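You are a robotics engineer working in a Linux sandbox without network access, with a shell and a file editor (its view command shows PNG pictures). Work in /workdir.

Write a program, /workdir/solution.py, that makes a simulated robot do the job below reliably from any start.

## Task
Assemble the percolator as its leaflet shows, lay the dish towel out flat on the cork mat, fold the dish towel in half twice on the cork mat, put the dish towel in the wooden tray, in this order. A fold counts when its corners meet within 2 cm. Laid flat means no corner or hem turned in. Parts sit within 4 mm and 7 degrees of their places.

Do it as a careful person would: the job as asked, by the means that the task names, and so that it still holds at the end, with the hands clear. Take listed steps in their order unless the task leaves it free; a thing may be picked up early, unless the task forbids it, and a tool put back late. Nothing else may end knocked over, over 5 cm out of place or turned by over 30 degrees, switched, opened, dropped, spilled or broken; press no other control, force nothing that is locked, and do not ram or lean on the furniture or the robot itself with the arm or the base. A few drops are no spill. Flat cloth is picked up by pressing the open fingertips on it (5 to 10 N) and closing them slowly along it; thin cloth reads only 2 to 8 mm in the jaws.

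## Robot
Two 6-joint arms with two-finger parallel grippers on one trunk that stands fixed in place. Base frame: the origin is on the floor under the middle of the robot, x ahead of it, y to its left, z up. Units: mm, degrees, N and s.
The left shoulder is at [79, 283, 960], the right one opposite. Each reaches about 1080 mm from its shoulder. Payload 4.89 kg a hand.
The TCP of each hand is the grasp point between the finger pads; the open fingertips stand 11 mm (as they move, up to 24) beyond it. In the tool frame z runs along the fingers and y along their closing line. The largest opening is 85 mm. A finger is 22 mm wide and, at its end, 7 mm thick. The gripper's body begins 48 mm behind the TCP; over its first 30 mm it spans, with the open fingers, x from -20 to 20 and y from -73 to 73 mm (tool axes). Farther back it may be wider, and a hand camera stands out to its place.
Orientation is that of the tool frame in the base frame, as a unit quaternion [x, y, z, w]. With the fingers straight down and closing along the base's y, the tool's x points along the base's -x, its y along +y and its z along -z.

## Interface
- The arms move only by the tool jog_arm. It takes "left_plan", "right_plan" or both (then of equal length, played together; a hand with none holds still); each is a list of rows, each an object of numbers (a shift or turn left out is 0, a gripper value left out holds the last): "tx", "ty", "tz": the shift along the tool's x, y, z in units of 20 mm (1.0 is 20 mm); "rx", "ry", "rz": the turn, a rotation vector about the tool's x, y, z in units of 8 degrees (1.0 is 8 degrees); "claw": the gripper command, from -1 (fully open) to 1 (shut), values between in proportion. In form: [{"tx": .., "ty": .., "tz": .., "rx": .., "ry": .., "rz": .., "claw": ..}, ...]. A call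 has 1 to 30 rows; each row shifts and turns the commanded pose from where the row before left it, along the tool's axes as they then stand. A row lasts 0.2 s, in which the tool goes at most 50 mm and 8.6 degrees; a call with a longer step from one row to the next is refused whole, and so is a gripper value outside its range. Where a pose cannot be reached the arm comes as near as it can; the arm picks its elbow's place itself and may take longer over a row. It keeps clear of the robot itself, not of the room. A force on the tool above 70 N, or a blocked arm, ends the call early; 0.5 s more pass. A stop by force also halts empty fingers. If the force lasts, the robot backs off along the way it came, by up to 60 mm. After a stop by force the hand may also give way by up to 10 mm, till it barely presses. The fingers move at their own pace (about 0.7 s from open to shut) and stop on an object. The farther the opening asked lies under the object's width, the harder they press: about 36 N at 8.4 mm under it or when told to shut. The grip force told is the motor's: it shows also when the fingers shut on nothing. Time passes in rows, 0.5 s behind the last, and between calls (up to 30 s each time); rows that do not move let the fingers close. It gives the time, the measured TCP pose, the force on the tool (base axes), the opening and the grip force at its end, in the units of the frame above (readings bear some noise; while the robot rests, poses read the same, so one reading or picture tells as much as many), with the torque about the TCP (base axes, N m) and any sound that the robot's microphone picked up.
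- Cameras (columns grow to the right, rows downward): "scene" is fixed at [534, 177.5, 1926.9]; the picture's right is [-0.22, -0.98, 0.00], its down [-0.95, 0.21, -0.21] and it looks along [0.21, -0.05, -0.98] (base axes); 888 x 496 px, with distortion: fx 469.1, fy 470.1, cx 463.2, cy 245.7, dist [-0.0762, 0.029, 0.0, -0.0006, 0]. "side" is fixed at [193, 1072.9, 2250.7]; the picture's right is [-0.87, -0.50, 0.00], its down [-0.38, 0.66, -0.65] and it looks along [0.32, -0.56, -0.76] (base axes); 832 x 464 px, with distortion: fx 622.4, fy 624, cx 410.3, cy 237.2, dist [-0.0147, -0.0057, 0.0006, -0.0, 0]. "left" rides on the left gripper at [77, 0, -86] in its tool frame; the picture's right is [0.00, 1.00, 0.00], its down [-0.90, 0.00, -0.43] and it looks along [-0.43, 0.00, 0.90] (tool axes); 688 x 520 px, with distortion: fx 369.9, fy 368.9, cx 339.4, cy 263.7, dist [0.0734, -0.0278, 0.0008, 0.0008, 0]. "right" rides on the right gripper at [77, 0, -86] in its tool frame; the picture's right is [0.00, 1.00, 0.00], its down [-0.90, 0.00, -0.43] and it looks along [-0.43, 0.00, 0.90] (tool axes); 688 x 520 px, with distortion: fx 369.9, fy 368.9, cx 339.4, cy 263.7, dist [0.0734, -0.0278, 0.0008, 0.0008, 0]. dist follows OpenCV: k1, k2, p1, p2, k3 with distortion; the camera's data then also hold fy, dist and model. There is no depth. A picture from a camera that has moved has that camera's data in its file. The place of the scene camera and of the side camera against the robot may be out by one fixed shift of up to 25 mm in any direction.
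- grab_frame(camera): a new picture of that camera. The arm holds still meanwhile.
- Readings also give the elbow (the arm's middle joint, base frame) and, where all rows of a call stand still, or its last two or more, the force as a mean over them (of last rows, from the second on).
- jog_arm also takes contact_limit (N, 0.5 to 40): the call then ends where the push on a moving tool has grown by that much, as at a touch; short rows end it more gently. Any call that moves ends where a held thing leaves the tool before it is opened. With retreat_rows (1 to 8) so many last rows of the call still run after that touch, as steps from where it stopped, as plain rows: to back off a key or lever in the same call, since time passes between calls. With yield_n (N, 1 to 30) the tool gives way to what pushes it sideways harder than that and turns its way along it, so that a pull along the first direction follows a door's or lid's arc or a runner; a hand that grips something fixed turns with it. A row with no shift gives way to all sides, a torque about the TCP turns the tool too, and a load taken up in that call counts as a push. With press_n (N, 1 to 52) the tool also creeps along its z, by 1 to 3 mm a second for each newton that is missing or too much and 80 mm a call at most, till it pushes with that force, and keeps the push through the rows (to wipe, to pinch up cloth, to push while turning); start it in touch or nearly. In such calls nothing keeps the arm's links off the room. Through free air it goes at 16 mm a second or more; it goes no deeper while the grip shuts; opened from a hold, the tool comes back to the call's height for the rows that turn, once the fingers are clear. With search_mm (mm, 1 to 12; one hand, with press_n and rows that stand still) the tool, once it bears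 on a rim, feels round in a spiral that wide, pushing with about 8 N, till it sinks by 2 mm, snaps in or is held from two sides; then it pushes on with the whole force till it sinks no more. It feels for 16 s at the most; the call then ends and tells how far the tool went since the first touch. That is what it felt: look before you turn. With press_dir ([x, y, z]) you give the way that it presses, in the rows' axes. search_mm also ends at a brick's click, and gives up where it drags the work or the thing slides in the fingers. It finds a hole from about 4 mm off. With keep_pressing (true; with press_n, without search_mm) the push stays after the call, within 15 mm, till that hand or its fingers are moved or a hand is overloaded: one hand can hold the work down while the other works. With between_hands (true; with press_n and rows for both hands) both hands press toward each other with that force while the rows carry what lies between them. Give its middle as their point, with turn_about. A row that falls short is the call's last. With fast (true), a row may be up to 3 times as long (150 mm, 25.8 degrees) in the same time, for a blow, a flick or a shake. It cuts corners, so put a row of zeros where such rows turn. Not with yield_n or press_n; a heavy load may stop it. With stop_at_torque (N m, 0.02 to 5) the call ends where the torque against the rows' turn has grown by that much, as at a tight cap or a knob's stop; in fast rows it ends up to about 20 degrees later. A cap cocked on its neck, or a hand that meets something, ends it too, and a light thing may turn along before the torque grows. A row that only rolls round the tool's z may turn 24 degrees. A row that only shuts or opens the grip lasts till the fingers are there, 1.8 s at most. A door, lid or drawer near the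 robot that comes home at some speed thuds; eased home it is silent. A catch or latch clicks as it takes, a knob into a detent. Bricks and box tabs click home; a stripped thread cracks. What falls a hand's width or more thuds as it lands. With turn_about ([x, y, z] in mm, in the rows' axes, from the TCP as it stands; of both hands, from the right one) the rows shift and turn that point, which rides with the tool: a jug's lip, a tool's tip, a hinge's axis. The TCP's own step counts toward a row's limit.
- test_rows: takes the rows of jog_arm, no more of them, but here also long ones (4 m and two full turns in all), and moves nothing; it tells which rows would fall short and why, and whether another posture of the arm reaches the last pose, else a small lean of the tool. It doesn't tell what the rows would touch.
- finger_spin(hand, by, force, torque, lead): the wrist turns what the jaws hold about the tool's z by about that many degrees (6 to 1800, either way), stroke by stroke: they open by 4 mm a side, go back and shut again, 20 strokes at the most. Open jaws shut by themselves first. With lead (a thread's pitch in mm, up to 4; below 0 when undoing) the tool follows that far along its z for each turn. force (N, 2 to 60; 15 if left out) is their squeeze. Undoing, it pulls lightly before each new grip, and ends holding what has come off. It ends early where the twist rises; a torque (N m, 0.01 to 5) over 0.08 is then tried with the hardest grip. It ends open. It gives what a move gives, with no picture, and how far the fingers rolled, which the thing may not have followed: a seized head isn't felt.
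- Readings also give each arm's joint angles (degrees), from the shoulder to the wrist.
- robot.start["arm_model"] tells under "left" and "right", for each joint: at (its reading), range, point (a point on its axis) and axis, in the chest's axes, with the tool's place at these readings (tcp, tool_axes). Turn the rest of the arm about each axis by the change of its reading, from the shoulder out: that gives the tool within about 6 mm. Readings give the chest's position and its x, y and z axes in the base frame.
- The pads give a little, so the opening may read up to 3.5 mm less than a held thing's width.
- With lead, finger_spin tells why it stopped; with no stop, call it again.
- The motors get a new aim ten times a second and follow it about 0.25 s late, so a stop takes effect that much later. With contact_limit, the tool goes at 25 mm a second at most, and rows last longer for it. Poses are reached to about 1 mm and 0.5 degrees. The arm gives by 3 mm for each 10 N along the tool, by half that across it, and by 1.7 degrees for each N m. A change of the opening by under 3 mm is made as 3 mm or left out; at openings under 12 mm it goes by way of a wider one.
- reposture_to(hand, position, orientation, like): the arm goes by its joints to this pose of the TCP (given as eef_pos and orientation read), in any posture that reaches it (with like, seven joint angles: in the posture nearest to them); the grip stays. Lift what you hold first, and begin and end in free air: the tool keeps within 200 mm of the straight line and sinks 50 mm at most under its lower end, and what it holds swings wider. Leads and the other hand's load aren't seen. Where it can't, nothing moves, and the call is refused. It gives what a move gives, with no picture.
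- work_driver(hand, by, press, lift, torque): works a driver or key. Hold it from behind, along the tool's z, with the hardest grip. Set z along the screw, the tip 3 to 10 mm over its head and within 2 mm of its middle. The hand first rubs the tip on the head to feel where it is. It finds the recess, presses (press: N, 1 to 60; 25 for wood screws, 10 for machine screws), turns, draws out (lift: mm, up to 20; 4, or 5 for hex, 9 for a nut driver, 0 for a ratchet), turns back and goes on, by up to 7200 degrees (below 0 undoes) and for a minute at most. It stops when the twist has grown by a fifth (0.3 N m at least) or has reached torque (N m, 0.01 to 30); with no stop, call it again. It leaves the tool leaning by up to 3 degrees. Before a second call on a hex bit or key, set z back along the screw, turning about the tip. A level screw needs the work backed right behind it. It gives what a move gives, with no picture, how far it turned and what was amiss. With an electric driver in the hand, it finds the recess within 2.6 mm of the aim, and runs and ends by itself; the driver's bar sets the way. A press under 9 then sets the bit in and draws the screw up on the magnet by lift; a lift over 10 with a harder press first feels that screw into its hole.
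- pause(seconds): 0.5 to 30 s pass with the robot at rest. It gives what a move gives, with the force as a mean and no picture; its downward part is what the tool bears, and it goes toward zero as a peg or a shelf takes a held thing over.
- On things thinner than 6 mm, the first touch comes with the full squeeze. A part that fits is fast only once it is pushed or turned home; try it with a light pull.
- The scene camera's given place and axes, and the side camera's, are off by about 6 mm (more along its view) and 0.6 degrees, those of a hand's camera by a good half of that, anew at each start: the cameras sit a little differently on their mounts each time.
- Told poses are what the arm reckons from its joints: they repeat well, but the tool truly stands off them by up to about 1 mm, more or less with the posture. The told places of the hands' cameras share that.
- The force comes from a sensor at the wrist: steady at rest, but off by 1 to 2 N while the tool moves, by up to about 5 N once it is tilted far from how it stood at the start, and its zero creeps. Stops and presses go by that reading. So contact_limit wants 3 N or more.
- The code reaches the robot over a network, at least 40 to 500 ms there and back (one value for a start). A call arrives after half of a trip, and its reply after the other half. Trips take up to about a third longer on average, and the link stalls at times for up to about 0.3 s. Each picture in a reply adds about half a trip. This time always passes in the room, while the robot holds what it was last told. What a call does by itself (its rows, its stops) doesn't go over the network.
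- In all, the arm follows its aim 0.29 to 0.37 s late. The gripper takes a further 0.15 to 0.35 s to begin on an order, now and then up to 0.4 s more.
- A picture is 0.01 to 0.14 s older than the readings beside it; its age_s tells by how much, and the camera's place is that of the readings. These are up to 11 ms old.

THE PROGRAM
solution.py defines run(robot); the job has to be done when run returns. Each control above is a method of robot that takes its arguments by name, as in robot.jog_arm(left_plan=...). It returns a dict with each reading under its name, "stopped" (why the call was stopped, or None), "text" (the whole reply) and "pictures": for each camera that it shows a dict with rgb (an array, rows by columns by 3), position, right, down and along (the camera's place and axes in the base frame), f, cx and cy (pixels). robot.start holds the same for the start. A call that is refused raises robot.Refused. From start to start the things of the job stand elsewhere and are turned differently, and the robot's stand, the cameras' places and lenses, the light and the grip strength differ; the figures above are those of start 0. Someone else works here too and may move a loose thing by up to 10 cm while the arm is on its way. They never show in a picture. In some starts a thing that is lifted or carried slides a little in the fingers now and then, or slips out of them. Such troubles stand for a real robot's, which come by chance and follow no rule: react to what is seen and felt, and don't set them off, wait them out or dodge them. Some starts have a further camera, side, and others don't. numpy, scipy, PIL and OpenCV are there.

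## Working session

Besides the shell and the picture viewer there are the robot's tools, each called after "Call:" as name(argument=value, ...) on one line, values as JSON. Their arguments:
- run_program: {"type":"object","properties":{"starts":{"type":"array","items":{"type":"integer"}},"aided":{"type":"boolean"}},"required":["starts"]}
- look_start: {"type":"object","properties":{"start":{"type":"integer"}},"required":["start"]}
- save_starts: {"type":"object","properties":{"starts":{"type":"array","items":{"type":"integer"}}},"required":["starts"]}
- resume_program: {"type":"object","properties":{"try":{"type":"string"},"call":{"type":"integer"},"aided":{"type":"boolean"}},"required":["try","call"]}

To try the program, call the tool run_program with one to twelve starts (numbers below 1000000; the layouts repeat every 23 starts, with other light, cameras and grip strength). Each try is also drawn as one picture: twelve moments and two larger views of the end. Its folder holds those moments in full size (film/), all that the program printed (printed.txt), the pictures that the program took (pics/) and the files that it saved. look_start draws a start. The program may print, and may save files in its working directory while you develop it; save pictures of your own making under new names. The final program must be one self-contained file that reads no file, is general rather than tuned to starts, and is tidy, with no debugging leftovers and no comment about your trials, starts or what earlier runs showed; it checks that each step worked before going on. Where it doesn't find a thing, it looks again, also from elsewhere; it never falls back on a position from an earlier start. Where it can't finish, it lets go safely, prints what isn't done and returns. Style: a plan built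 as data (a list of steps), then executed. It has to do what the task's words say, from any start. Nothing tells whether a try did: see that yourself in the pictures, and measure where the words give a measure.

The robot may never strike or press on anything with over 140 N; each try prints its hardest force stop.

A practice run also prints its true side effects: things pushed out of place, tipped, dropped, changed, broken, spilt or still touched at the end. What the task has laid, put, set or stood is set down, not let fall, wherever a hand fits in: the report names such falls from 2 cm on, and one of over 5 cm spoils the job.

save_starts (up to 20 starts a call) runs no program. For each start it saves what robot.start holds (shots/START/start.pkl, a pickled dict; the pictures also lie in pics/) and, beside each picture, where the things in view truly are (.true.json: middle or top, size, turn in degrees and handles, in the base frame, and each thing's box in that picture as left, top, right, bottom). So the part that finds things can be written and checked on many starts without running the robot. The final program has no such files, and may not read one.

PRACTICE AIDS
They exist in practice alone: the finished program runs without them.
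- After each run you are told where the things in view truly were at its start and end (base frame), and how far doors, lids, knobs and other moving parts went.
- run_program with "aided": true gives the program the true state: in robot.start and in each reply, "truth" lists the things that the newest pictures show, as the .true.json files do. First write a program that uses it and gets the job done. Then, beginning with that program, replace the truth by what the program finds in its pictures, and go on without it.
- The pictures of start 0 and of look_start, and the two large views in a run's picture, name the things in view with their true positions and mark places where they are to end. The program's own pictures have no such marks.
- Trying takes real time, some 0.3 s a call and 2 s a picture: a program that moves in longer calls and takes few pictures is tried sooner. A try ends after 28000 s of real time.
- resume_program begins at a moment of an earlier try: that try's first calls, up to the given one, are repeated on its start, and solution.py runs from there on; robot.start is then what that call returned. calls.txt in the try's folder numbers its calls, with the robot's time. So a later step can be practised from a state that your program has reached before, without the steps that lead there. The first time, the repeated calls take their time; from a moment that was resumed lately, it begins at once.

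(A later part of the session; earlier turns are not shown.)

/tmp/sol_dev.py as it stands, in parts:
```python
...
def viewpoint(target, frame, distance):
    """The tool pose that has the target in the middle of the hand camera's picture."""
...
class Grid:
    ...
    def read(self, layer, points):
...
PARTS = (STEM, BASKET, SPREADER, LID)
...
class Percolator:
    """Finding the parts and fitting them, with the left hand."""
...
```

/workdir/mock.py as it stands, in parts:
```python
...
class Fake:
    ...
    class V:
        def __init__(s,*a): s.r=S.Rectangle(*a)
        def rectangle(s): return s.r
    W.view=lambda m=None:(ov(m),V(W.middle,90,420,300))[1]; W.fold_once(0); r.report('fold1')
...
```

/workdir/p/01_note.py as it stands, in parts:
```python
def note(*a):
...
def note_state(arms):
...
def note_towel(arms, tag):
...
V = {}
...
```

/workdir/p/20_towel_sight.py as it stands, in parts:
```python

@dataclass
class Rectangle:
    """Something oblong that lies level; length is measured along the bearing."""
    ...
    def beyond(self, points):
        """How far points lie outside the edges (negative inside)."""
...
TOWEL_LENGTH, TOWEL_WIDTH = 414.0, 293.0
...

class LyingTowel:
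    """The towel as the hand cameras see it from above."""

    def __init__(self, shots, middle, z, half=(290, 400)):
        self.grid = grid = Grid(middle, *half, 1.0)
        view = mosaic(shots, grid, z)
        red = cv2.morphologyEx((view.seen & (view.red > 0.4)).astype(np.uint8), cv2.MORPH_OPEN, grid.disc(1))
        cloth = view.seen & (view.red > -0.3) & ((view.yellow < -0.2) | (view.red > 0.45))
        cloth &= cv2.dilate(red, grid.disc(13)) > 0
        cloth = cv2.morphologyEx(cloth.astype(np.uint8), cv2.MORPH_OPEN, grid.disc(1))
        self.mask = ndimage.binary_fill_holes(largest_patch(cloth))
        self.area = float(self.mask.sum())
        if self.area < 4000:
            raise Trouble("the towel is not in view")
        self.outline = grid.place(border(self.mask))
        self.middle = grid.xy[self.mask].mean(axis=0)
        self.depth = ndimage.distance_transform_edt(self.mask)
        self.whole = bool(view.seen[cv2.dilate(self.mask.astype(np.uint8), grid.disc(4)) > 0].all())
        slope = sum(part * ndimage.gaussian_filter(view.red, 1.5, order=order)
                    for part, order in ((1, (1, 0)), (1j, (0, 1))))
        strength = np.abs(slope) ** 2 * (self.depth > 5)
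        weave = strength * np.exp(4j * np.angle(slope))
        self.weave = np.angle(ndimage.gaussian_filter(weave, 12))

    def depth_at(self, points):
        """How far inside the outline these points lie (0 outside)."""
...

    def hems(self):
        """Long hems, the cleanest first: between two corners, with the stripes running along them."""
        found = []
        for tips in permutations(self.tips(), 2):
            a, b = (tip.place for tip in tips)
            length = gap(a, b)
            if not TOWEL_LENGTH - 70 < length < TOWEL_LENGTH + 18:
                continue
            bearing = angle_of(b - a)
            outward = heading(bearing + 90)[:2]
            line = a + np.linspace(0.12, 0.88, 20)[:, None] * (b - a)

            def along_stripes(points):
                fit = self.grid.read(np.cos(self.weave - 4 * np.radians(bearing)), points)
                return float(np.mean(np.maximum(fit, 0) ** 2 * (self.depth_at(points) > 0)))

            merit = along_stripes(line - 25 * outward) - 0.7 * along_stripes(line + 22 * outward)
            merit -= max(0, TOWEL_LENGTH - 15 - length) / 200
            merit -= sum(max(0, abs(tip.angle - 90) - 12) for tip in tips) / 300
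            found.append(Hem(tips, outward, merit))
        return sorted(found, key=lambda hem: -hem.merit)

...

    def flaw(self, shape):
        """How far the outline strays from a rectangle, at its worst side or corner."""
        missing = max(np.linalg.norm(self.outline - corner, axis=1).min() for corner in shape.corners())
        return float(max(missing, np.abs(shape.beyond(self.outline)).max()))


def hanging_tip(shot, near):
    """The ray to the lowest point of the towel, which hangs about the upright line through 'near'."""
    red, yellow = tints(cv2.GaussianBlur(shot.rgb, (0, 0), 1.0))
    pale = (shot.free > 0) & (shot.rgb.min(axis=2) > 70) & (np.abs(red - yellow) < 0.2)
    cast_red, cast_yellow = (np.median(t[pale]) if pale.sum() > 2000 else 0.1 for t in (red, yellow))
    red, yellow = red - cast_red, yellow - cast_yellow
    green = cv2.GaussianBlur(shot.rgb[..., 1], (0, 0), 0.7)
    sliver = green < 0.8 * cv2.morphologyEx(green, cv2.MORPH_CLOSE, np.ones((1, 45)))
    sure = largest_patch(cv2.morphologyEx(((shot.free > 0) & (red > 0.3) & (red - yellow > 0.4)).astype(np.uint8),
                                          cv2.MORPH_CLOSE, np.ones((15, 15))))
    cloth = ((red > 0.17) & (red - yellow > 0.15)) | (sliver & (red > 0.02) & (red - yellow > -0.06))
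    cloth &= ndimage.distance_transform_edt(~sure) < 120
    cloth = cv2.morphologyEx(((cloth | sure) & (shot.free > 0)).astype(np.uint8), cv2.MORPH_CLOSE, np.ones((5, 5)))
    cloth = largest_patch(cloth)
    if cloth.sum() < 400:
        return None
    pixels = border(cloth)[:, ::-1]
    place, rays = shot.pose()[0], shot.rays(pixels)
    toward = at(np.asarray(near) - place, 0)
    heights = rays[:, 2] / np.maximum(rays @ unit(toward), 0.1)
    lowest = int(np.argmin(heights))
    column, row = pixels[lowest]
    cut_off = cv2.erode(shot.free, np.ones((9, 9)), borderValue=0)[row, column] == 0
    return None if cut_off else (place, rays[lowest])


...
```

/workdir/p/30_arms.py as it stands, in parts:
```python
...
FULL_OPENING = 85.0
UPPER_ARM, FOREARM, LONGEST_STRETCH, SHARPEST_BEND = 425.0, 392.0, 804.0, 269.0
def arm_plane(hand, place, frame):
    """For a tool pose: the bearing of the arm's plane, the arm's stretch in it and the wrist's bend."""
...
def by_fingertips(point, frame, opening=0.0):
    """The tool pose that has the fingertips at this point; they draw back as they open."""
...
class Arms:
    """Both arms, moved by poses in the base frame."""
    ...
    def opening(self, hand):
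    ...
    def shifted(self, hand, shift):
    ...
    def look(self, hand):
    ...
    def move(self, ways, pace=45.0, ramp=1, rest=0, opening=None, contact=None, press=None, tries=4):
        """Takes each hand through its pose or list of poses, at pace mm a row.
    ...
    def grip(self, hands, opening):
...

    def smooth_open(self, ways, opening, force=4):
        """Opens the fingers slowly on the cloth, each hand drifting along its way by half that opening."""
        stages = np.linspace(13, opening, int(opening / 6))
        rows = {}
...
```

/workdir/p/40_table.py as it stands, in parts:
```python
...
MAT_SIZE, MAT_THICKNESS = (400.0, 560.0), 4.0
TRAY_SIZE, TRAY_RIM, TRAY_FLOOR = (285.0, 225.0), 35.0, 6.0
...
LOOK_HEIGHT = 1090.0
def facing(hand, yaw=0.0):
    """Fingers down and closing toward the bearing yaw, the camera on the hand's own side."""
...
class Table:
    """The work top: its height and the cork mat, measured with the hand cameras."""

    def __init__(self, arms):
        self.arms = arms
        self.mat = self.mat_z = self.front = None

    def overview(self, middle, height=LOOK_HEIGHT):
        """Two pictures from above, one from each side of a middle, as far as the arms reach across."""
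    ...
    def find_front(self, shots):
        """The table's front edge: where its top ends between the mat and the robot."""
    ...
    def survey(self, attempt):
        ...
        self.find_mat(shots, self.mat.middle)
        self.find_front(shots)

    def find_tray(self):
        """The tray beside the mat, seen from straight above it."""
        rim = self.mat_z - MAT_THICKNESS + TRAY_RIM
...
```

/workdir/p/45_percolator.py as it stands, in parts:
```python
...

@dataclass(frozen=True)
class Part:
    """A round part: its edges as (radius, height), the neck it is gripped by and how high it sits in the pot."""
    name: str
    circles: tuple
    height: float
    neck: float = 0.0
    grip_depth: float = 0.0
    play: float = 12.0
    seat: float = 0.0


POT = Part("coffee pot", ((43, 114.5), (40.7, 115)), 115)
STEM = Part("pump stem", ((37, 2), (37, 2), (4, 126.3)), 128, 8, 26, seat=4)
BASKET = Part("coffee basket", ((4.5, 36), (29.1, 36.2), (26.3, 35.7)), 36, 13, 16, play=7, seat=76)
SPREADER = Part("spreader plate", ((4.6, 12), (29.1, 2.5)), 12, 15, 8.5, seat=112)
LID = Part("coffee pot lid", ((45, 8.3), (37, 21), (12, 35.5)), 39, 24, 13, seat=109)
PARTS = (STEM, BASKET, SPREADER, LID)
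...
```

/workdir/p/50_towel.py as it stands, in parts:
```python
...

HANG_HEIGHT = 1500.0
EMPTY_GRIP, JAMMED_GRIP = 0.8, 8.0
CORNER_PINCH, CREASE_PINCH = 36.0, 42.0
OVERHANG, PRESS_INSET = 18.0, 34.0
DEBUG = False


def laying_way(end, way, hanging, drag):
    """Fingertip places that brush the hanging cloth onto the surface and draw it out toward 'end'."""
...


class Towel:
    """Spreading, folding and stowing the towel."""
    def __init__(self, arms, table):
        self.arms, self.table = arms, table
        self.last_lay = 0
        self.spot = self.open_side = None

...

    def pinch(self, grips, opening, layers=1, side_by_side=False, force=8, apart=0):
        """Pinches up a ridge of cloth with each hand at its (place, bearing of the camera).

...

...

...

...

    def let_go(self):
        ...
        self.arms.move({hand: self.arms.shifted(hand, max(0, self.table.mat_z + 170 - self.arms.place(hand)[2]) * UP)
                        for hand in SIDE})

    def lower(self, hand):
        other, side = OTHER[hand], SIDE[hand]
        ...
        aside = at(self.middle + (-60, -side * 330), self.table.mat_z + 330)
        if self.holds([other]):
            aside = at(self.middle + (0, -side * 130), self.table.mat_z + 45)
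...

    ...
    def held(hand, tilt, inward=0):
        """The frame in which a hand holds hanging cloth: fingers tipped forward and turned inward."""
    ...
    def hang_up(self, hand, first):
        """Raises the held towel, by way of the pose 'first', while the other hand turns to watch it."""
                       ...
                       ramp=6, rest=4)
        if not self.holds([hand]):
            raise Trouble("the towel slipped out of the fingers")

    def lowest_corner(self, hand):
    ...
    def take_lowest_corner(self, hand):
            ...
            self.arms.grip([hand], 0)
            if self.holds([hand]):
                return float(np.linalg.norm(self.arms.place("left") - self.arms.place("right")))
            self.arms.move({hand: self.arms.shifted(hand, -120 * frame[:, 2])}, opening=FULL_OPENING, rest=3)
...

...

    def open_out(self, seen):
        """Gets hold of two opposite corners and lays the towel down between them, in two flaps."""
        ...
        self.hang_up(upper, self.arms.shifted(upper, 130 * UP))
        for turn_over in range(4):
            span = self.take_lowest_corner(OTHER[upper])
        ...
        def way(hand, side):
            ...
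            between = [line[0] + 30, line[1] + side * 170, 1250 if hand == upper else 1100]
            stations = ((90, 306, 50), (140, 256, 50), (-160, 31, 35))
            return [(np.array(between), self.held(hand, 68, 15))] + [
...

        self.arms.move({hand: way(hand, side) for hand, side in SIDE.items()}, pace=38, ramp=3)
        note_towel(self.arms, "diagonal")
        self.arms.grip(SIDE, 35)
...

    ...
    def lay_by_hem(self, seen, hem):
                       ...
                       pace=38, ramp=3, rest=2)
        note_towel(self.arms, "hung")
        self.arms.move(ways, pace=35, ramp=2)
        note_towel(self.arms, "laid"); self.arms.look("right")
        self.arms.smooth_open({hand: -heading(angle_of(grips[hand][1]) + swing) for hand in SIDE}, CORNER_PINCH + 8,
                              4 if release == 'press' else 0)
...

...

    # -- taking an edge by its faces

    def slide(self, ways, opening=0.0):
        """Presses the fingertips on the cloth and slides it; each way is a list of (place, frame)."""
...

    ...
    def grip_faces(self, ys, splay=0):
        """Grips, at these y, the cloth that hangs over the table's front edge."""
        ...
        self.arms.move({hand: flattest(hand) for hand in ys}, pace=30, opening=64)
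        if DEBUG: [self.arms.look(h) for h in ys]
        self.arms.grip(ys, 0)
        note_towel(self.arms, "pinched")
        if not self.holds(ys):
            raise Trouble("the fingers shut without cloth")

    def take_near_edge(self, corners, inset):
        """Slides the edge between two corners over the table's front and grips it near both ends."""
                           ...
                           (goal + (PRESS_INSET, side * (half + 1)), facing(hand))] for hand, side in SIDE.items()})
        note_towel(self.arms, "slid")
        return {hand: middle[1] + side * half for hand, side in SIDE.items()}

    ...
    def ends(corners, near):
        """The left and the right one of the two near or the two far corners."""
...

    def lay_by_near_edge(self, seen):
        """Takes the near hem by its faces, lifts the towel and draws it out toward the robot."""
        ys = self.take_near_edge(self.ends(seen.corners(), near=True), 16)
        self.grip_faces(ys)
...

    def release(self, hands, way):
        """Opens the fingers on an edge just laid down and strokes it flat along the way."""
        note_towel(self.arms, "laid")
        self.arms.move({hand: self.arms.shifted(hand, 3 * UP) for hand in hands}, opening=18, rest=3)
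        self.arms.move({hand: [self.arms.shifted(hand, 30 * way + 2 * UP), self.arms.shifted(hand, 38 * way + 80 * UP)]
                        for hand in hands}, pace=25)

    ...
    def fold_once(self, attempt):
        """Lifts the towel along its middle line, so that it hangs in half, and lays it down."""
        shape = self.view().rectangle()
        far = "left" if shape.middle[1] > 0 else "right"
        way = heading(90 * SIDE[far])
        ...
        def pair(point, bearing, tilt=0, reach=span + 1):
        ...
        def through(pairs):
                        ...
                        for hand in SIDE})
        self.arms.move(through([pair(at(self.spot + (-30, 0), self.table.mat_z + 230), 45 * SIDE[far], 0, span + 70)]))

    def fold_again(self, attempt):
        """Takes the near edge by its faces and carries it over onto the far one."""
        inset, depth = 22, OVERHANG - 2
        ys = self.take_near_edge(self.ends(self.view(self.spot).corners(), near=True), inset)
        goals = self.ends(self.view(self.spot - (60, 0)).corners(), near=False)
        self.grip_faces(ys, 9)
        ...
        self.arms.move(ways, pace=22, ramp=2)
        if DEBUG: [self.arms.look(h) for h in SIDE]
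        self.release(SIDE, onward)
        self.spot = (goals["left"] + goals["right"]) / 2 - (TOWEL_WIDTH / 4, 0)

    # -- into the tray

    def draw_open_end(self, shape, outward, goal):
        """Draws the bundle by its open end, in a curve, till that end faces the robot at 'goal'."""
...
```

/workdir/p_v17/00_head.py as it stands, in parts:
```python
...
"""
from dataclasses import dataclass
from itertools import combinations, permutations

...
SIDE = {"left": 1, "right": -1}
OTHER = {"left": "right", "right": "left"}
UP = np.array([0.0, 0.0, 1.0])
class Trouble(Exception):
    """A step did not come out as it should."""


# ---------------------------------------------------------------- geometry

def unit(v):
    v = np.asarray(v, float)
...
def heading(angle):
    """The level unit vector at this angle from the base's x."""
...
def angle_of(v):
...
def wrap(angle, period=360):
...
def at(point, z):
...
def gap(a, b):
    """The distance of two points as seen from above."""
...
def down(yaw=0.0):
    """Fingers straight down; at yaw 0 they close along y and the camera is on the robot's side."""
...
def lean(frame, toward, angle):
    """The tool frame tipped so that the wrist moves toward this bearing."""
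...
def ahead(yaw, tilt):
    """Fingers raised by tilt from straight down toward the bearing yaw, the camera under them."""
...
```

View /workdir/v/m.png

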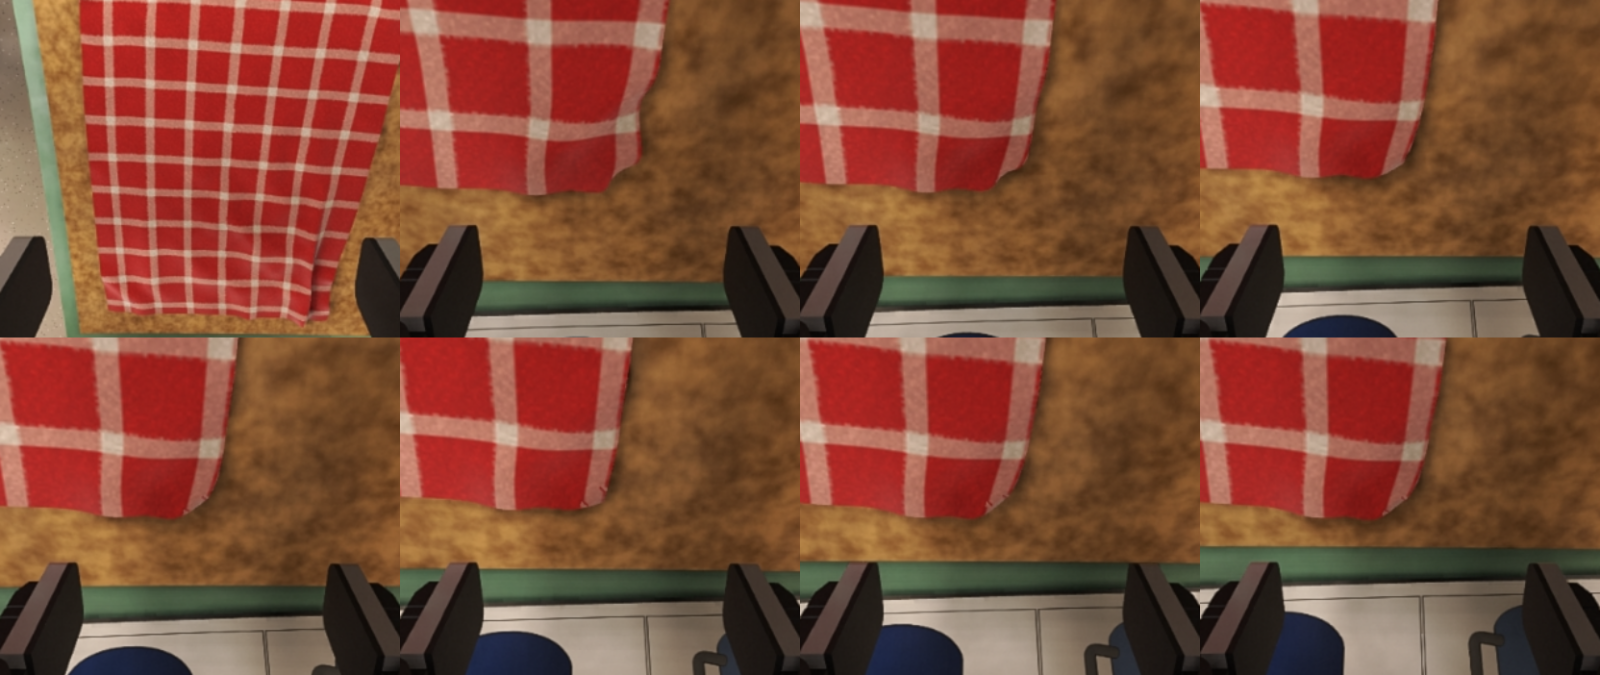

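```bash
cd /workdir && rm -rf p_v35 && cp -r p p_v35 && python3 - <<'E'
import re
def sub(path, old, new, count=1):
    s=open(path).read(); assert old in s, (path, old[:60]); open(path,'w').write(s.replace(old,new,count))
def between(path, a, b, new):
    s=open(path).read(); i=s.index(a); j=s.index(b,i) if b else len(s); open(path,'w').write(s[:i]+new+s[j:])

sub('p/00_head.py','from dataclasses import dataclass\n','from collections.abc import Callable\nfrom dataclasses import dataclass\nfrom functools import partial\n')
sub('p/00_head.py','''    """A step did not come out as it should."""
''','''    """A step did not come out as it should."""


class Spoiled(Trouble):
    """What earlier steps had achieved is lost."""
''')
between('p/30_arms.py','\n    def smooth_open',None,'''
    def withdraw(self, height):
        """Draws hands that are below a height back along their fingers, then up to it."""
        ways = {}
        for hand in SIDE:
            place, frame = self.shifted(hand, -45 * self.frame(hand)[:, 2])
            if place[2] < height:
                ways[hand] = [(place, frame), (at(place, height), frame)]
        if ways:
            self.move(ways)
''')
# table
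sub('p/40_table.py','self.mat = self.mat_z = self.front = None','self.mat = self.mat_z = self.front = self.tray = None')
sub('p/40_table.py','''        self.find_front(shots)
''','''        self.find_front(shots)
        self.tray = self.find_tray()
''')
sub('p/40_table.py','"""The tray beside the mat, seen from straight above it."""','"""The rim of the tray beside the mat."""')
sub('p/40_table.py','"""The work top: its height and the cork mat, measured with the hand cameras."""','"""The work top with the cork mat and the tray, measured with the hand cameras."""')

# towel sight
between('p/20_towel_sight.py','@dataclass\nclass Hem:','class LyingTowel','')
between('p/20_towel_sight.py','    def hems(self):','    def rectangle','''    def near_hem(self, bluntest):
        """Both ends of a long hem that faces the robot and lies open, with the stripes along it; else None."""
        def merit(left, right):
            bearing = angle_of(left.place - right.place)
            if (not TOWEL_LENGTH - 28 < gap(left.place, right.place) < TOWEL_LENGTH + 18
                    or abs(bearing - 90) > 35 or max(left.angle, right.angle) > bluntest):
                return 0.0
            line = np.linspace(left.place, right.place, 24)[3:-3]
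            stripes = np.maximum(np.cos(self.weave - 4 * np.radians(bearing)), 0) ** 2 * self.mask
            inside, outside = (self.grid.read(stripes, line + depth * heading(bearing - 90)[:2]) for depth in (25, -15))
            return inside.mean() - outside.mean()

        best = max(permutations(self.tips(), 2), key=lambda tips: merit(*tips), default=None)
        note("  near hem", best and (round(merit(*best), 2), [(t.place, round(t.angle)) for t in best]))
        if best is None or merit(*best) < 0.6:
            return None
        squared = [min(self.corners(), key=partial(gap, tip.place)) for tip in best]
        return {hand: corner if gap(corner, tip.place) < 14 else tip.place
                for hand, corner, tip in zip(SIDE, squared, best)}

''')
between('p/20_towel_sight.py','    def flaw(self, shape):','\n\ndef hanging_tip','''    def bluntness(self):
        """How far the outline stays short of each corner."""
        return [float(np.linalg.norm(self.outline - corner, axis=1).min()) for corner in self.corners()]

    def lies_as(self, form):
        shape = self.rectangle()
        return (form.lengths[0] < shape.length < form.lengths[1] and form.widths[0] < shape.width < form.widths[1]
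                and np.percentile(np.abs(shape.beyond(self.outline)), 97) < form.stray
                and max(self.bluntness()) < form.bluntness)
''')
sub('p/20_towel_sight.py','class LyingTowel:','''@dataclass(frozen=True)
class Form:
    """The outline of the towel in one state: its size, and how far sides and corners may be off."""
    name: str
    lengths: tuple
    widths: tuple
    stray: float
    bluntness: float


FLAT = Form("flat", (406, 422), (287, 301), 6, 6.5)
NEARLY_FLAT = Form("flat", (404, 424), (286, 303), 7, 12)
HALVED = Form("folded in half", (285, 309), (198, 215), 10, 14)
QUARTERED = Form("folded in four", (197, 221), (139, 160), 10, 16)


class LyingTowel:''')

T='p/50_towel.py'
between(T,'HANG_HEIGHT = ','def laying_way','''HANG_HEIGHT = 1500.0
EMPTY_GRIP, JAMMED_GRIP = 0.8, 14.0
PINCH_OPENING, CORNER_CLEARANCE = 42.0, 30.0
OVERHANG, PRESS_INSET = 18.0, 34.0


''')
between(T,'        self.last_lay = 0\n        self.spot','    def pinch(','''        self.spot = self.seen = self.seen_at = None
        self.open_side = self.open_end = None
        self.stalled = False

    @property
    def middle(self):
        """Where the towel is spread: on the mat, toward the side away from the percolator."""
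        return self.table.mat.middle + (-28, -45)

    def view(self):
        """The towel from above, sought where it was left and then farther to both sides."""
        if self.seen_at is self.arms.state:
            return self.seen
        spot = self.middle if self.spot is None else self.spot
        for middle in (spot, self.middle - (0, 300), self.middle + (0, 260)):
            for height in (LOOK_HEIGHT, LOOK_HEIGHT + 130):
                seen = LyingTowel(self.table.overview(middle, height), middle, self.table.mat_z + 2)
                if seen.area and (seen.whole or height > LOOK_HEIGHT):
                    self.seen, self.seen_at, self.spot = seen, self.arms.state, seen.middle
                    note_seen(self.arms, seen)
                    return seen
                middle = seen.middle
        raise Trouble("the towel was not found")

    def expect(self, form):
        seen = self.view()
        if not seen.lies_as(form):
            raise Spoiled(f"the towel does not lie {form.name}")
        return seen

    def holds(self, hand):
        return EMPTY_GRIP < self.arms.opening(hand) < JAMMED_GRIP

    def check_hold(self, hands):
        note_towel(self.arms, "held")
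        for hand in hands:
            if not self.holds(hand):
                raise Trouble(f"the {hand} hand has no cloth in its fingers")

''')
between(T,'    def pinch(','    def lower(','''    def pinch(self, grips):
        """Pinches up a ridge of flat cloth with each hand at its (place, bearing of the camera).

        Where reach asks for it, the hands lean alike about their closing lines, so that both fingertips bear.
        """
        def pose(hand, angle):
            place, camera = grips[hand]
            frame = lean(down(camera + 180), 180 + wrap(camera - 180, 180), angle)
            return by_fingertips(at(place, self.table.mat_z + 3.5), frame)

        angle = next((angle for angle in range(0, 25, 2)
                      if all(arm_plane(hand, *pose(hand, angle))[1] <= LONGEST_STRETCH - 2 for hand in grips)), 24)
        poses = {hand: pose(hand, angle) for hand in grips}
        self.arms.move({hand: [(place + 130 * UP, frame), (place + 25 * UP, frame)]
                        for hand, (place, frame) in poses.items()}, opening=PINCH_OPENING)
        self.arms.move(poses, pace=15)
        self.arms.pinch(grips)
        self.check_hold(grips)

    def let_go(self):
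        """Lowers whatever cloth the hands hold onto the mat, opens them and lifts them clear."""
        for hand in sorted(SIDE, key=lambda hand: -self.arms.place(hand)[2]):
            if self.holds(hand) and self.arms.place(hand)[2] > self.table.mat_z + 70:
                self.lower(hand)
                self.spot = self.middle
        self.arms.grip(SIDE, 45)
        self.arms.withdraw(self.table.mat_z + 190)

''')
sub(T,'if self.holds([other]):','if self.holds(other):')
sub(T,'''        if not self.holds([hand]):
            raise Trouble("the towel slipped out of the fingers")
''','''        self.spot = self.middle
        self.check_hold([hand])
''')
sub(T,'''            if self.holds([hand]):
                return float''','''            if self.holds(hand):
                return float''')
between(T,'    def open_out(self, seen):','        for turn_over in range(4)','''    def pick_up(self):
        """Pinches the heap near its end, clear of the tray's walls, and hangs it up; gives the hand."""
        seen = self.view()
        reach = np.linalg.norm(seen.outline - seen.middle, axis=1) - 0.3 * (seen.outline[:, 0] - seen.middle[0])
        edge = seen.outline[np.argmax(reach)]
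        inward = unit(seen.grid.xy[seen.mask & (np.linalg.norm(seen.grid.xy - edge, axis=2) < 90)].mean(axis=0) - edge)
        places = seen.grid.xy[(seen.depth > min(14, 0.7 * seen.depth.max()))]
        unsafe = (np.abs(self.table.tray.beyond(places) + 4) < 50) | (places[:, 0] < self.table.front + 35)
        place = places[np.argmin(np.linalg.norm(places - edge - 54 * inward, axis=1) + 1000 * unsafe)]
        hand, frame = "left" if place[1] > 60 else "right", down(wrap(angle_of(inward), 180))
        aside = at(self.middle + (-150, -SIDE[hand] * 380), self.table.mat_z + 300)
        self.arms.move({OTHER[hand]: (aside, ahead(SIDE[hand] * 30, 40)),
                        hand: (at(place, self.table.mat_z + 150), frame)}, opening=54)
        self.arms.move({hand: (at(place, self.table.mat_z + 60), frame)})
        self.arms.move({hand: (at(place, self.table.mat_z + 10), frame)}, contact=4)
        self.arms.pinch([hand])
        self.check_hold([hand])
        self.hang_up(hand, self.arms.shifted(hand, 130 * UP))
        return hand

    def open_out(self):
        """Gets hold of two opposite corners and trails the towel on the mat between them, in two flaps."""
        upper = self.pick_up()
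''')
sub(T,'stations = ((90, 306, 50), (140, 256, 50), (-160, 31, 35))','stations = ((150, 335, 55), (135, 280, 50), (55, 228, 50), (-160, 31, 35))')
between(T,'        note_towel(self.arms, "diagonal")','    # -- taking an edge by its faces','''        self.check_hold(SIDE)

    # -- from two flaps to flat

    def take_flap_corner(self):
        """One hand lets go and pinches the larger flap's long hem beside its corner.

        Gives that hand, the bearing of the hem from it to the other hand and the length of hem between them.
        """
        z = self.table.mat_z + 2
        line = (self.arms.place("left") + self.arms.place("right")) / 2
        seen = LyingTowel([self.arms.look(hand) for hand in SIDE], line[:2] + (190, 0), z, (130, 200))
        if not seen.area:
            raise Trouble("the towel's flaps are not in view")
        guess = seen.outline[np.argmax(seen.outline[:, 0])]
        hand = "left" if guess[1] > line[1] else "right"
        side, kept = SIDE[hand], self.arms.place(OTHER[hand]) + 12 * self.arms.frame(OTHER[hand])[:, 2]
        self.arms.grip([hand], 35)
        self.arms.move({hand: [self.arms.shifted(hand, np.array([-20, 20 * side, 25])),
                               self.arms.shifted(hand, np.array([-20, 20 * side, 150])),
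                               viewpoint(at(guess - (60, 0), z), facing(hand), 330)]}, rest=2)
        seen = LyingTowel([self.arms.look(hand)], guess - (40, 0), z, (150, 200))
        tips = [tip for tip in seen.tips() if gap(tip.place, guess) < 50] if seen.area else []
        note_towel(self.arms, "flaps"); note("  flap", hand, guess, kept, [(t.place, round(t.angle), round(gap(t.place, kept))) for t in tips])
        tips = [tip for tip in tips if TOWEL_LENGTH - 75 < gap(tip.place, kept) < TOWEL_LENGTH + 5]
        if not tips:
            raise Trouble("no corner of a flap lies free")
        tip = min(tips, key=lambda tip: tip.angle)
        along = unit(kept[:2] - tip.place)
        place = tip.place + (CORNER_CLEARANCE + PINCH_OPENING / 2) * along
        fingers, inward = np.outer([-0.5, 0.5], PINCH_OPENING * along), heading(angle_of(along) - 90 * side)[:2]
        place = next((place + step * inward for step in range(-10, 40)
                      if seen.depth_at(place + step * inward + fingers).min() > 13), place)
        self.pinch({hand: (place, angle_of(inward))})
        return hand, angle_of(along), gap(place, kept) - PINCH_OPENING / 2 + 2

    def lay_by_hem(self):
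        """Lifts the towel by both ends of a long hem and draws it out away from the robot."""
        pincher, _, span = self.take_flap_corner()
        frames = {pincher: down(), OTHER[pincher]: facing(OTHER[pincher])}
        end = at(self.middle + (TOWEL_WIDTH / 2 - 14, -SIDE[pincher] * 25), self.table.mat_z + 12)
        stations = laying_way(end, heading(0), TOWEL_WIDTH - 30, 40)
        ways = {hand: [by_fingertips(station + (0, side * span / 2, 0), frames[hand])
                       for station in [stations[0] + 30 * UP] + stations] for hand, side in SIDE.items()}
        self.arms.move({hand: [self.arms.shifted(hand, np.array([-20, 0, 110])), way[0]] for hand, way in ways.items()},
                       pace=38, ramp=3, rest=2)
        self.check_hold(SIDE)
        self.arms.move({hand: way[1:] for hand, way in ways.items()}, pace=35, ramp=2)
        self.release(heading(0))
        self.spot = self.middle

    def spread(self, attempt):
        """Works the towel flat: by two opposite corners, then by one long hem, then by the other."""
        bluntest = 112 if attempt < 2 else 132
        if self.stalled or self.view().near_hem(bluntest) is None:
            self.stalled = False
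            self.open_out()
            self.lay_by_hem()
        for passes in range(3):
            corners = self.view().near_hem(bluntest)
            if corners is None:
                raise Trouble("the towel's near hem does not lie open")
            self.lay_by_near_edge(corners)
            if self.view().lies_as(FLAT if passes == 0 or self.seen.near_hem(bluntest) is None else NEARLY_FLAT):
                return
        self.stalled = True
        raise Trouble("the towel would not lie flat")

''')
sub(T,'''        if DEBUG: [self.arms.look(h) for h in ys]
        self.arms.grip(ys, 0)
        note_towel(self.arms, "pinched")
        if not self.holds(ys):
            raise Trouble("the fingers shut without cloth")
''','''        self.arms.grip(ys, 0)
        self.check_hold(ys)
''')
sub(T,'''        note_towel(self.arms, "slid")
        return {hand''','''        self.spot = self.spot + goal - middle
        note_towel(self.arms, "slid")
        return {hand''')
sub(T,'def lay_by_near_edge(self, seen):','def lay_by_near_edge(self, corners):')
sub(T,'self.take_near_edge(self.ends(seen.corners(), near=True), 16)','self.take_near_edge(corners, 16)')
sub(T,'''        note_towel(self.arms, "hung")
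        self.arms.move({hand: way[2:] for hand, way in ways.items()}, pace=35, ramp=2)
        self.release(SIDE, heading(180))
''','''        self.spot = self.middle
        self.check_hold(SIDE)
        self.arms.move({hand: way[2:] for hand, way in ways.items()}, pace=35, ramp=2)
        self.release(heading(180))
''')
sub(T,'def release(self, hands, way):','def release(self, way):')
sub(T,'3 * UP) for hand in hands}, opening=18','3 * UP) for hand in SIDE}, opening=18')
sub(T,'for hand in hands}, pace=25)','for hand in SIDE}, pace=25)')
s=open(T).read().replace('CREASE_PINCH','PINCH_OPENING'); open(T,'w').write(s)
sub(T,'shape = self.view().rectangle()\n        far','shape = self.expect(NEARLY_FLAT).rectangle()\n        far')
sub(T,'for hand in SIDE}, PINCH_OPENING, side_by_side=True)','for hand in SIDE})')
sub(T,'''        note_towel(self.arms, "hung")
        self.arms.move(through([pair(station''','''        self.check_hold(SIDE)
        self.arms.move(through([pair(station''')
sub(T,'''45 * SIDE[far], 0, span + 70)]))
''','''45 * SIDE[far], 0, span + 70)]))
        self.expect(HALVED)
''')
sub(T,'self.ends(self.view(self.spot).corners(), near=True)','self.ends(self.expect(HALVED).corners(), near=True)')
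sub(T,'self.ends(self.view(self.spot - (60, 0)).corners(), near=False)','self.ends(self.view().corners(), near=False)')
sub(T,'''        if DEBUG: [self.arms.look(h) for h in SIDE]
        self.release(SIDE, onward)
        self.spot = (goals["left"] + goals["right"]) / 2 - (TOWEL_WIDTH / 4, 0)
''','''        self.release(onward)
        self.spot = (goals["left"] + goals["right"]) / 2 - (TOWEL_WIDTH / 4, 0)
        self.open_end = 90.0 * self.open_side
        self.expect(QUARTERED)
''')
between(T,'    def draw_open_end(',None,'''    def bundle(self):
        """The folded towel's outline; the bearing of its open end is kept up to date."""
        shape = self.expect(QUARTERED).rectangle()
        self.open_end += wrap(shape.bearing - self.open_end, 180)
        return shape

    def draw_open_end(self, shape, x):
        """Draws the bundle by its open end, in a curve, till that end faces the robot at this x; gives its y."""
        outward, bend = heading(self.open_end)[:2], wrap(180 - self.open_end)
        start = shape.middle + (shape.length / 2 - PRESS_INSET) * outward
        goal = np.array([x + PRESS_INSET, shape.middle[1] + (shape.length / 2 + abs(bend) / 2) * outward[1]])
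        pull = start + gap(start, goal) * 0.4 * outward, goal + (gap(start, goal) * 0.4, 0)
        way = []
        for part in np.linspace(0, 1, 6):
            weights = [(1 - part) ** 3, 3 * (1 - part) ** 2 * part, 3 * (1 - part) * part ** 2, part ** 3]
            way.append((weights @ np.array([start, *pull, goal]), down(-bend * (1 - min(1, 1.25 * part)))))
        self.arms.move({"left": (at(self.middle + (-170, 440), self.table.mat_z + 300), facing("left"))})
        self.slide({"right": way}, FULL_OPENING)
        self.spot, self.open_end = goal + (shape.length / 2 - PRESS_INSET, 0), self.open_end + 0.6 * bend
        note_towel(self.arms, "slid")
        return goal[1]

    def in_tray(self):
        return self.table.tray.beyond(self.view().outline).max() < 0

    def stow(self, attempt):
        """Turns the bundle's open end to the robot, takes all four layers there and lays it in the tray."""
        shape = self.bundle()
        if self.in_tray():
            return
        if self.table.tray.beyond(self.seen.outline).min() < 5:
            raise Spoiled("the towel lies on the tray's rim")
        if abs(wrap(180 - self.open_end)) > 25:
            self.draw_open_end(shape, self.table.front + 40)
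            shape = self.bundle()
        offset = 12 * self.open_side
        y = self.draw_open_end(shape, self.table.front - OVERHANG) + offset
        self.grip_faces({"right": y})
        depth, floor = OVERHANG - 2, self.table.mat_z - MAT_THICKNESS + TRAY_FLOOR
        hanging = shape.length - depth - 12
        end = at(self.table.tray.middle + (depth + 8 - shape.length / 2, offset), floor + 12)
        stations = [np.array([self.table.front + 40, y, floor + 120]),
                    np.array([self.table.front + 150, y, floor + hanging + 75]),
                    end + (hanging + 5, 0, hanging + 63), end + (hanging + 5, 0, hanging + 5),
                    end + (hanging - 15, 0, hanging - 22), end + (22, 0, 20), end]
        way = [by_fingertips(station, self.held("right", tilt))
               for station, tilt in zip(stations, (55, 30, 25, 25, 25, 25, 25))]
        self.arms.move({"right": way[:2]}, pace=28, ramp=3, rest=1)
        self.check_hold(["right"])
        self.spot = self.table.tray.middle
        self.arms.move({"right": way[2]}, pace=28, ramp=4, rest=3)
        self.check_hold(["right"])
        self.arms.move({"right": way[3:]}, pace=22, ramp=2)
        note_towel(self.arms, "laid")
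        self.arms.move({"right": self.arms.shifted("right", 3 * UP)}, opening=18, rest=3)
        self.arms.move({"right": [self.arms.shifted("right", np.array(shift)) for shift in ([-22, 0, 14], [-30, 0, 120])]},
                       pace=20)
        self.expect(QUARTERED)
        if not self.in_tray():
            raise Spoiled("the towel does not lie inside the tray")
''')
sub('p/20_towel_sight.py','''        self.area = float(self.mask.sum())
        if self.area < 4000:
            raise Trouble("the towel is not in view")
''','''        self.area, self.middle = float(self.mask.sum()), middle
        if self.area < 4000:
            self.area = 0.0
            return
''')
sub('p/20_towel_sight.py','"""The towel as the hand cameras see it from above."""','"""The towel as the hand cameras see it from above; its area is 0 if they do not."""')
open('p/01_note.py','a').write('''

def note_seen(arms, seen):
    shape = seen.rectangle(); d = np.abs(shape.beyond(seen.outline))
    C = note_towel(arms, "view")
    extra = ''
    if C is not None:
        extra = 'sides %s' % [round(np.linalg.norm(C[a] - C[b])) for a, b in ((0, 1), (1, 2), (2, 3), (3, 0), (0, 2), (1, 3))]
    note("  seen", shape.middle.round(), "b%.0f %.0fx%.0f stray %.1f/%.0f area %.2f" % (shape.bearing, shape.length, shape.width, np.percentile(d, 97), d.max(), seen.area / 121300), 'blunt', np.round(seen.bluntness()).astype(int), seen.whole, extra)
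''')
open('p/60_plan.py','w').write('''

# ---------------------------------------------------------------- the plan

@dataclass(eq=False)
class Step:
    """One piece of the job; act does it and checks it, and let_go frees the hands when that fails."""
    aim: str
    act: Callable
    let_go: Callable
    tries: int
    begin_again_at: "Step" = None
    failures: int = 0


def make_plan(arms):
    table = Table(arms)
    percolator, towel = Percolator(arms, table), Towel(arms, table)
    spreading = Step("lay the dish towel out flat on the cork mat", towel.spread, towel.let_go, 9)
    return [
        Step("find the cork mat and the tray", table.survey, partial(arms.withdraw, LOOK_HEIGHT), 3),
        *(Step(f"fit the {part.name}", partial(percolator.fit, part), percolator.let_go, 5) for part in PARTS),
        spreading,
        Step("fold the dish towel in half", towel.fold_once, towel.let_go, 5, spreading),
        Step("fold the dish towel in half again", towel.fold_again, towel.let_go, 5, spreading),
        Step("put the dish towel in the wooden tray", towel.stow, towel.let_go, 5, spreading),
    ]


def execute(plan):
    """Works through the steps, trying again where one fails; gives the steps that are left undone."""
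    index = 0
    while index < len(plan):
        step = plan[index]
        note("STEP", step.aim, step.failures)
        if _t.time() - note_state.t0 > V.get('limit', 4500): break
        try:
            step.act(step.failures)
            index += 1
        except Trouble as trouble:
            print(f"Could not {step.aim}: {trouble}.")
            note("TROUBLE", trouble)
            step.failures += 1
            try:
                step.let_go()
            except Trouble as hitch:
                print(f"While letting go: {hitch}.")
                note("TROUBLE2", hitch)
            if isinstance(trouble, Spoiled):
                index = plan.index(step.begin_again_at)
            if step.failures >= step.tries:
                break
    return plan[index:]


def run(robot):
    undone = execute(make_plan(Arms(robot)))
    note("END", [step.aim for step in undone])
    print("Not done: " + "; ".join(step.aim for step in undone) if undone else "The job is done.")
''')
sub(T,'''        Gives that hand, the bearing of the hem from it to the other hand and the length of hem between them.
''','''        Gives that hand and the length of hem between both hands.
''')
sub(T,'return hand, angle_of(along), gap(place, kept)','return hand, gap(place, kept)')
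sub(T,'pincher, _, span = ','pincher, span = ')
E
./mk.sh; cat mock.py | head -50; cat mock2.py | head -40
```

```text
1604 solution.py
from dev import *
from scipy.spatial.transform import Rotation as Rot
class Fake:
    class Refused(Exception): pass
    def __init__(s):
        s.p={'left':np.array([580.,356,1070]),'right':np.array([549.,-114,1072])}; s.R={h:S.down() for h in s.p}; s.w={h:85. for h in s.p}; s.t=0; s.worst={}; s.start=s.state(); s.held=3.
    def state(s):
        d={'stopped':None,'time_s':s.t}
        for h in s.p: d[h+'_eef_pos']=s.p[h].tolist(); d[h+'_orientation']=Rot.from_matrix(s.R[h]).as_quat().tolist(); d[h+'_width']=s.w[h]; d[h+'_ft_force']=[0,0,0]
        return d
    def jog_arm(s,left_plan=None,right_plan=None,**k):
        n=len(left_plan or right_plan); assert n<=30
        for i in range(n):
            for h,pl in (('left',left_plan),('right',right_plan)):
                if not pl: continue
                r=pl[i]; t=20*np.array([r.get(a,0) for a in('tx','ty','tz')]); q=8*np.array([r.get(a,0) for a in('rx','ry','rz')])
                assert np.linalg.norm(t)<=50 and np.linalg.norm(q)<=8.6,(t,q)
                s.p[h]=s.p[h]+s.R[h]@t; s.R[h]=s.R[h]@Rot.from_rotvec(q,degrees=True).as_matrix()
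                if 'claw' in r: s.w[h]=max((1-r['claw'])*42.5,s.held)
                b,st,bend=S.arm_plane(h,s.p[h],s.R[h]); ax=S.heading(b+90); d5=S.unit(np.cross(s.R[h][:,2],ax))
                roll=np.degrees(np.arctan2(np.cross(d5,-s.R[h][:,0])@-s.R[h][:,2],d5@-s.R[h][:,0]))
                for nm,v in (('roll',abs(roll)),('stretch',st),('bend',bend),('-sing',-np.linalg.norm(np.cross(s.R[h][:,2],ax)))): s.worst[h[0]+nm]=round(max(s.worst.get(h[0]+nm,-1e9),v),2)
            s.worst['-gap']=round(max(s.worst.get('-gap',-1e9),-np.linalg.norm(s.p['left']-s.p['right'])))
        s.t+=n*.2+.5; return s.state()
    def report(s,tag): print(tag,'t%.0f'%s.t,{k:float(v) for k,v in s.worst.items()}); s.worst={}
S.note_state=lambda a:None; S.note_towel=lambda a,t:None
if __name__=='__main__':
  def pair(run,a,b): return [shot(f'runs/{run}/pics/{a:03d}_left'),shot(f'runs/{run}/pics/{b:03d}_right')]
  flat=S.LyingTowel(pair('011_start3',107,108),[780,30],746); print(flat.rectangle(),flat.flaw(flat.rectangle()),[round(h.merit,2) for h in flat.hems()])
  part=S.LyingTowel(pair('007_start19',60,61),[780,30],746); print([(round(h.merit,2),h.outward) for h in part.hems()])
  S.note=lambda *a:None
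  for my in (-110,90):
    r=Fake(); A=S.Arms(r); A.look=lambda h:None; T=S.Table(A); T.mat=S.Rectangle(np.array([810.,my]),0,400,560); T.mat_z=744; W=S.Towel(A,T)
    ov=lambda m=None: T.overview(W.middle if m is None else m)
    ov(); r.report('overview')
    def low(hand):
        g=S.at(A.place(S.OTHER[hand]),1020)
        for i,d in ((35,400),(55,300),(15,300)): A.move({hand:W.level_view(hand,g,i,d)},opening=85)
        return g
    W.lowest_corner=low
    W.open_out(part); r.report('open_out'); ov()
    for hem in flat.hems()[:2]+part.hems()[:1]: W.lay_by_hem(flat,hem); ov(); r.report('hem')
    class V:
        def __init__(s,*a): s.r=S.Rectangle(*a)
        def rectangle(s): return s.r
    W.view=lambda m=None:(ov(m),V(W.middle,90,420,300))[1]; W.fold_once(0); r.report('fold1')
    W.view=lambda m=None:(ov(m),V(W.landing,60 if my>50 else -60,300,210))[1]; W.fold_again(0); r.report('fold2')
    T.find_tray=lambda:S.Rectangle(np.array([790.,my-423]),0,285,225)
    W.view=lambda m=None:(ov(m),V(W.landing-(25,0),90,210,150))[1]
    W.stow(0); r.report('stow')
from mock import *
S.note=lambda *a:None
class V:
    def __init__(s,*a): s.r=S.Rectangle(np.array(a[0],float),*a[1:])
    def rectangle(s): return s.r
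    def corners(s): return list(s.r.corners())
for my in (-110,-10,40,90):
    r=Fake(); A=S.Arms(r); A.look=lambda h:None; T=S.Table(A); T.mat=S.Rectangle(np.array([810.,my]),0,400,560); T.mat_z=744; T.front=588; W=S.Towel(A,T)
    ov=lambda m=None: T.overview(W.middle if m is None else m)
    print(my); ov(); W.lay_by_near_edge(V(W.middle,90,414,293)); r.report('edge')
    W.view=lambda m=None:(ov(m),V(W.middle,90,420,300))[1]; W.fold_once(0); r.report('fold1')
    Q=[V(W.spot,0,296,208),V((562+148,W.spot[1]),0,296,208)]; W.view=lambda m=None:(ov(m),Q.pop(0))[1]; W.fold_again(0); r.report('fold2')
    T.find_tray=lambda:S.Rectangle(np.array([790.,my-423]),0,285,225)
    Q=[V(W.spot,90,208,150),V((735,W.spot[1]+W.open_side*140),5,208,150),None]; W.stow(0); r.report('stow')
```

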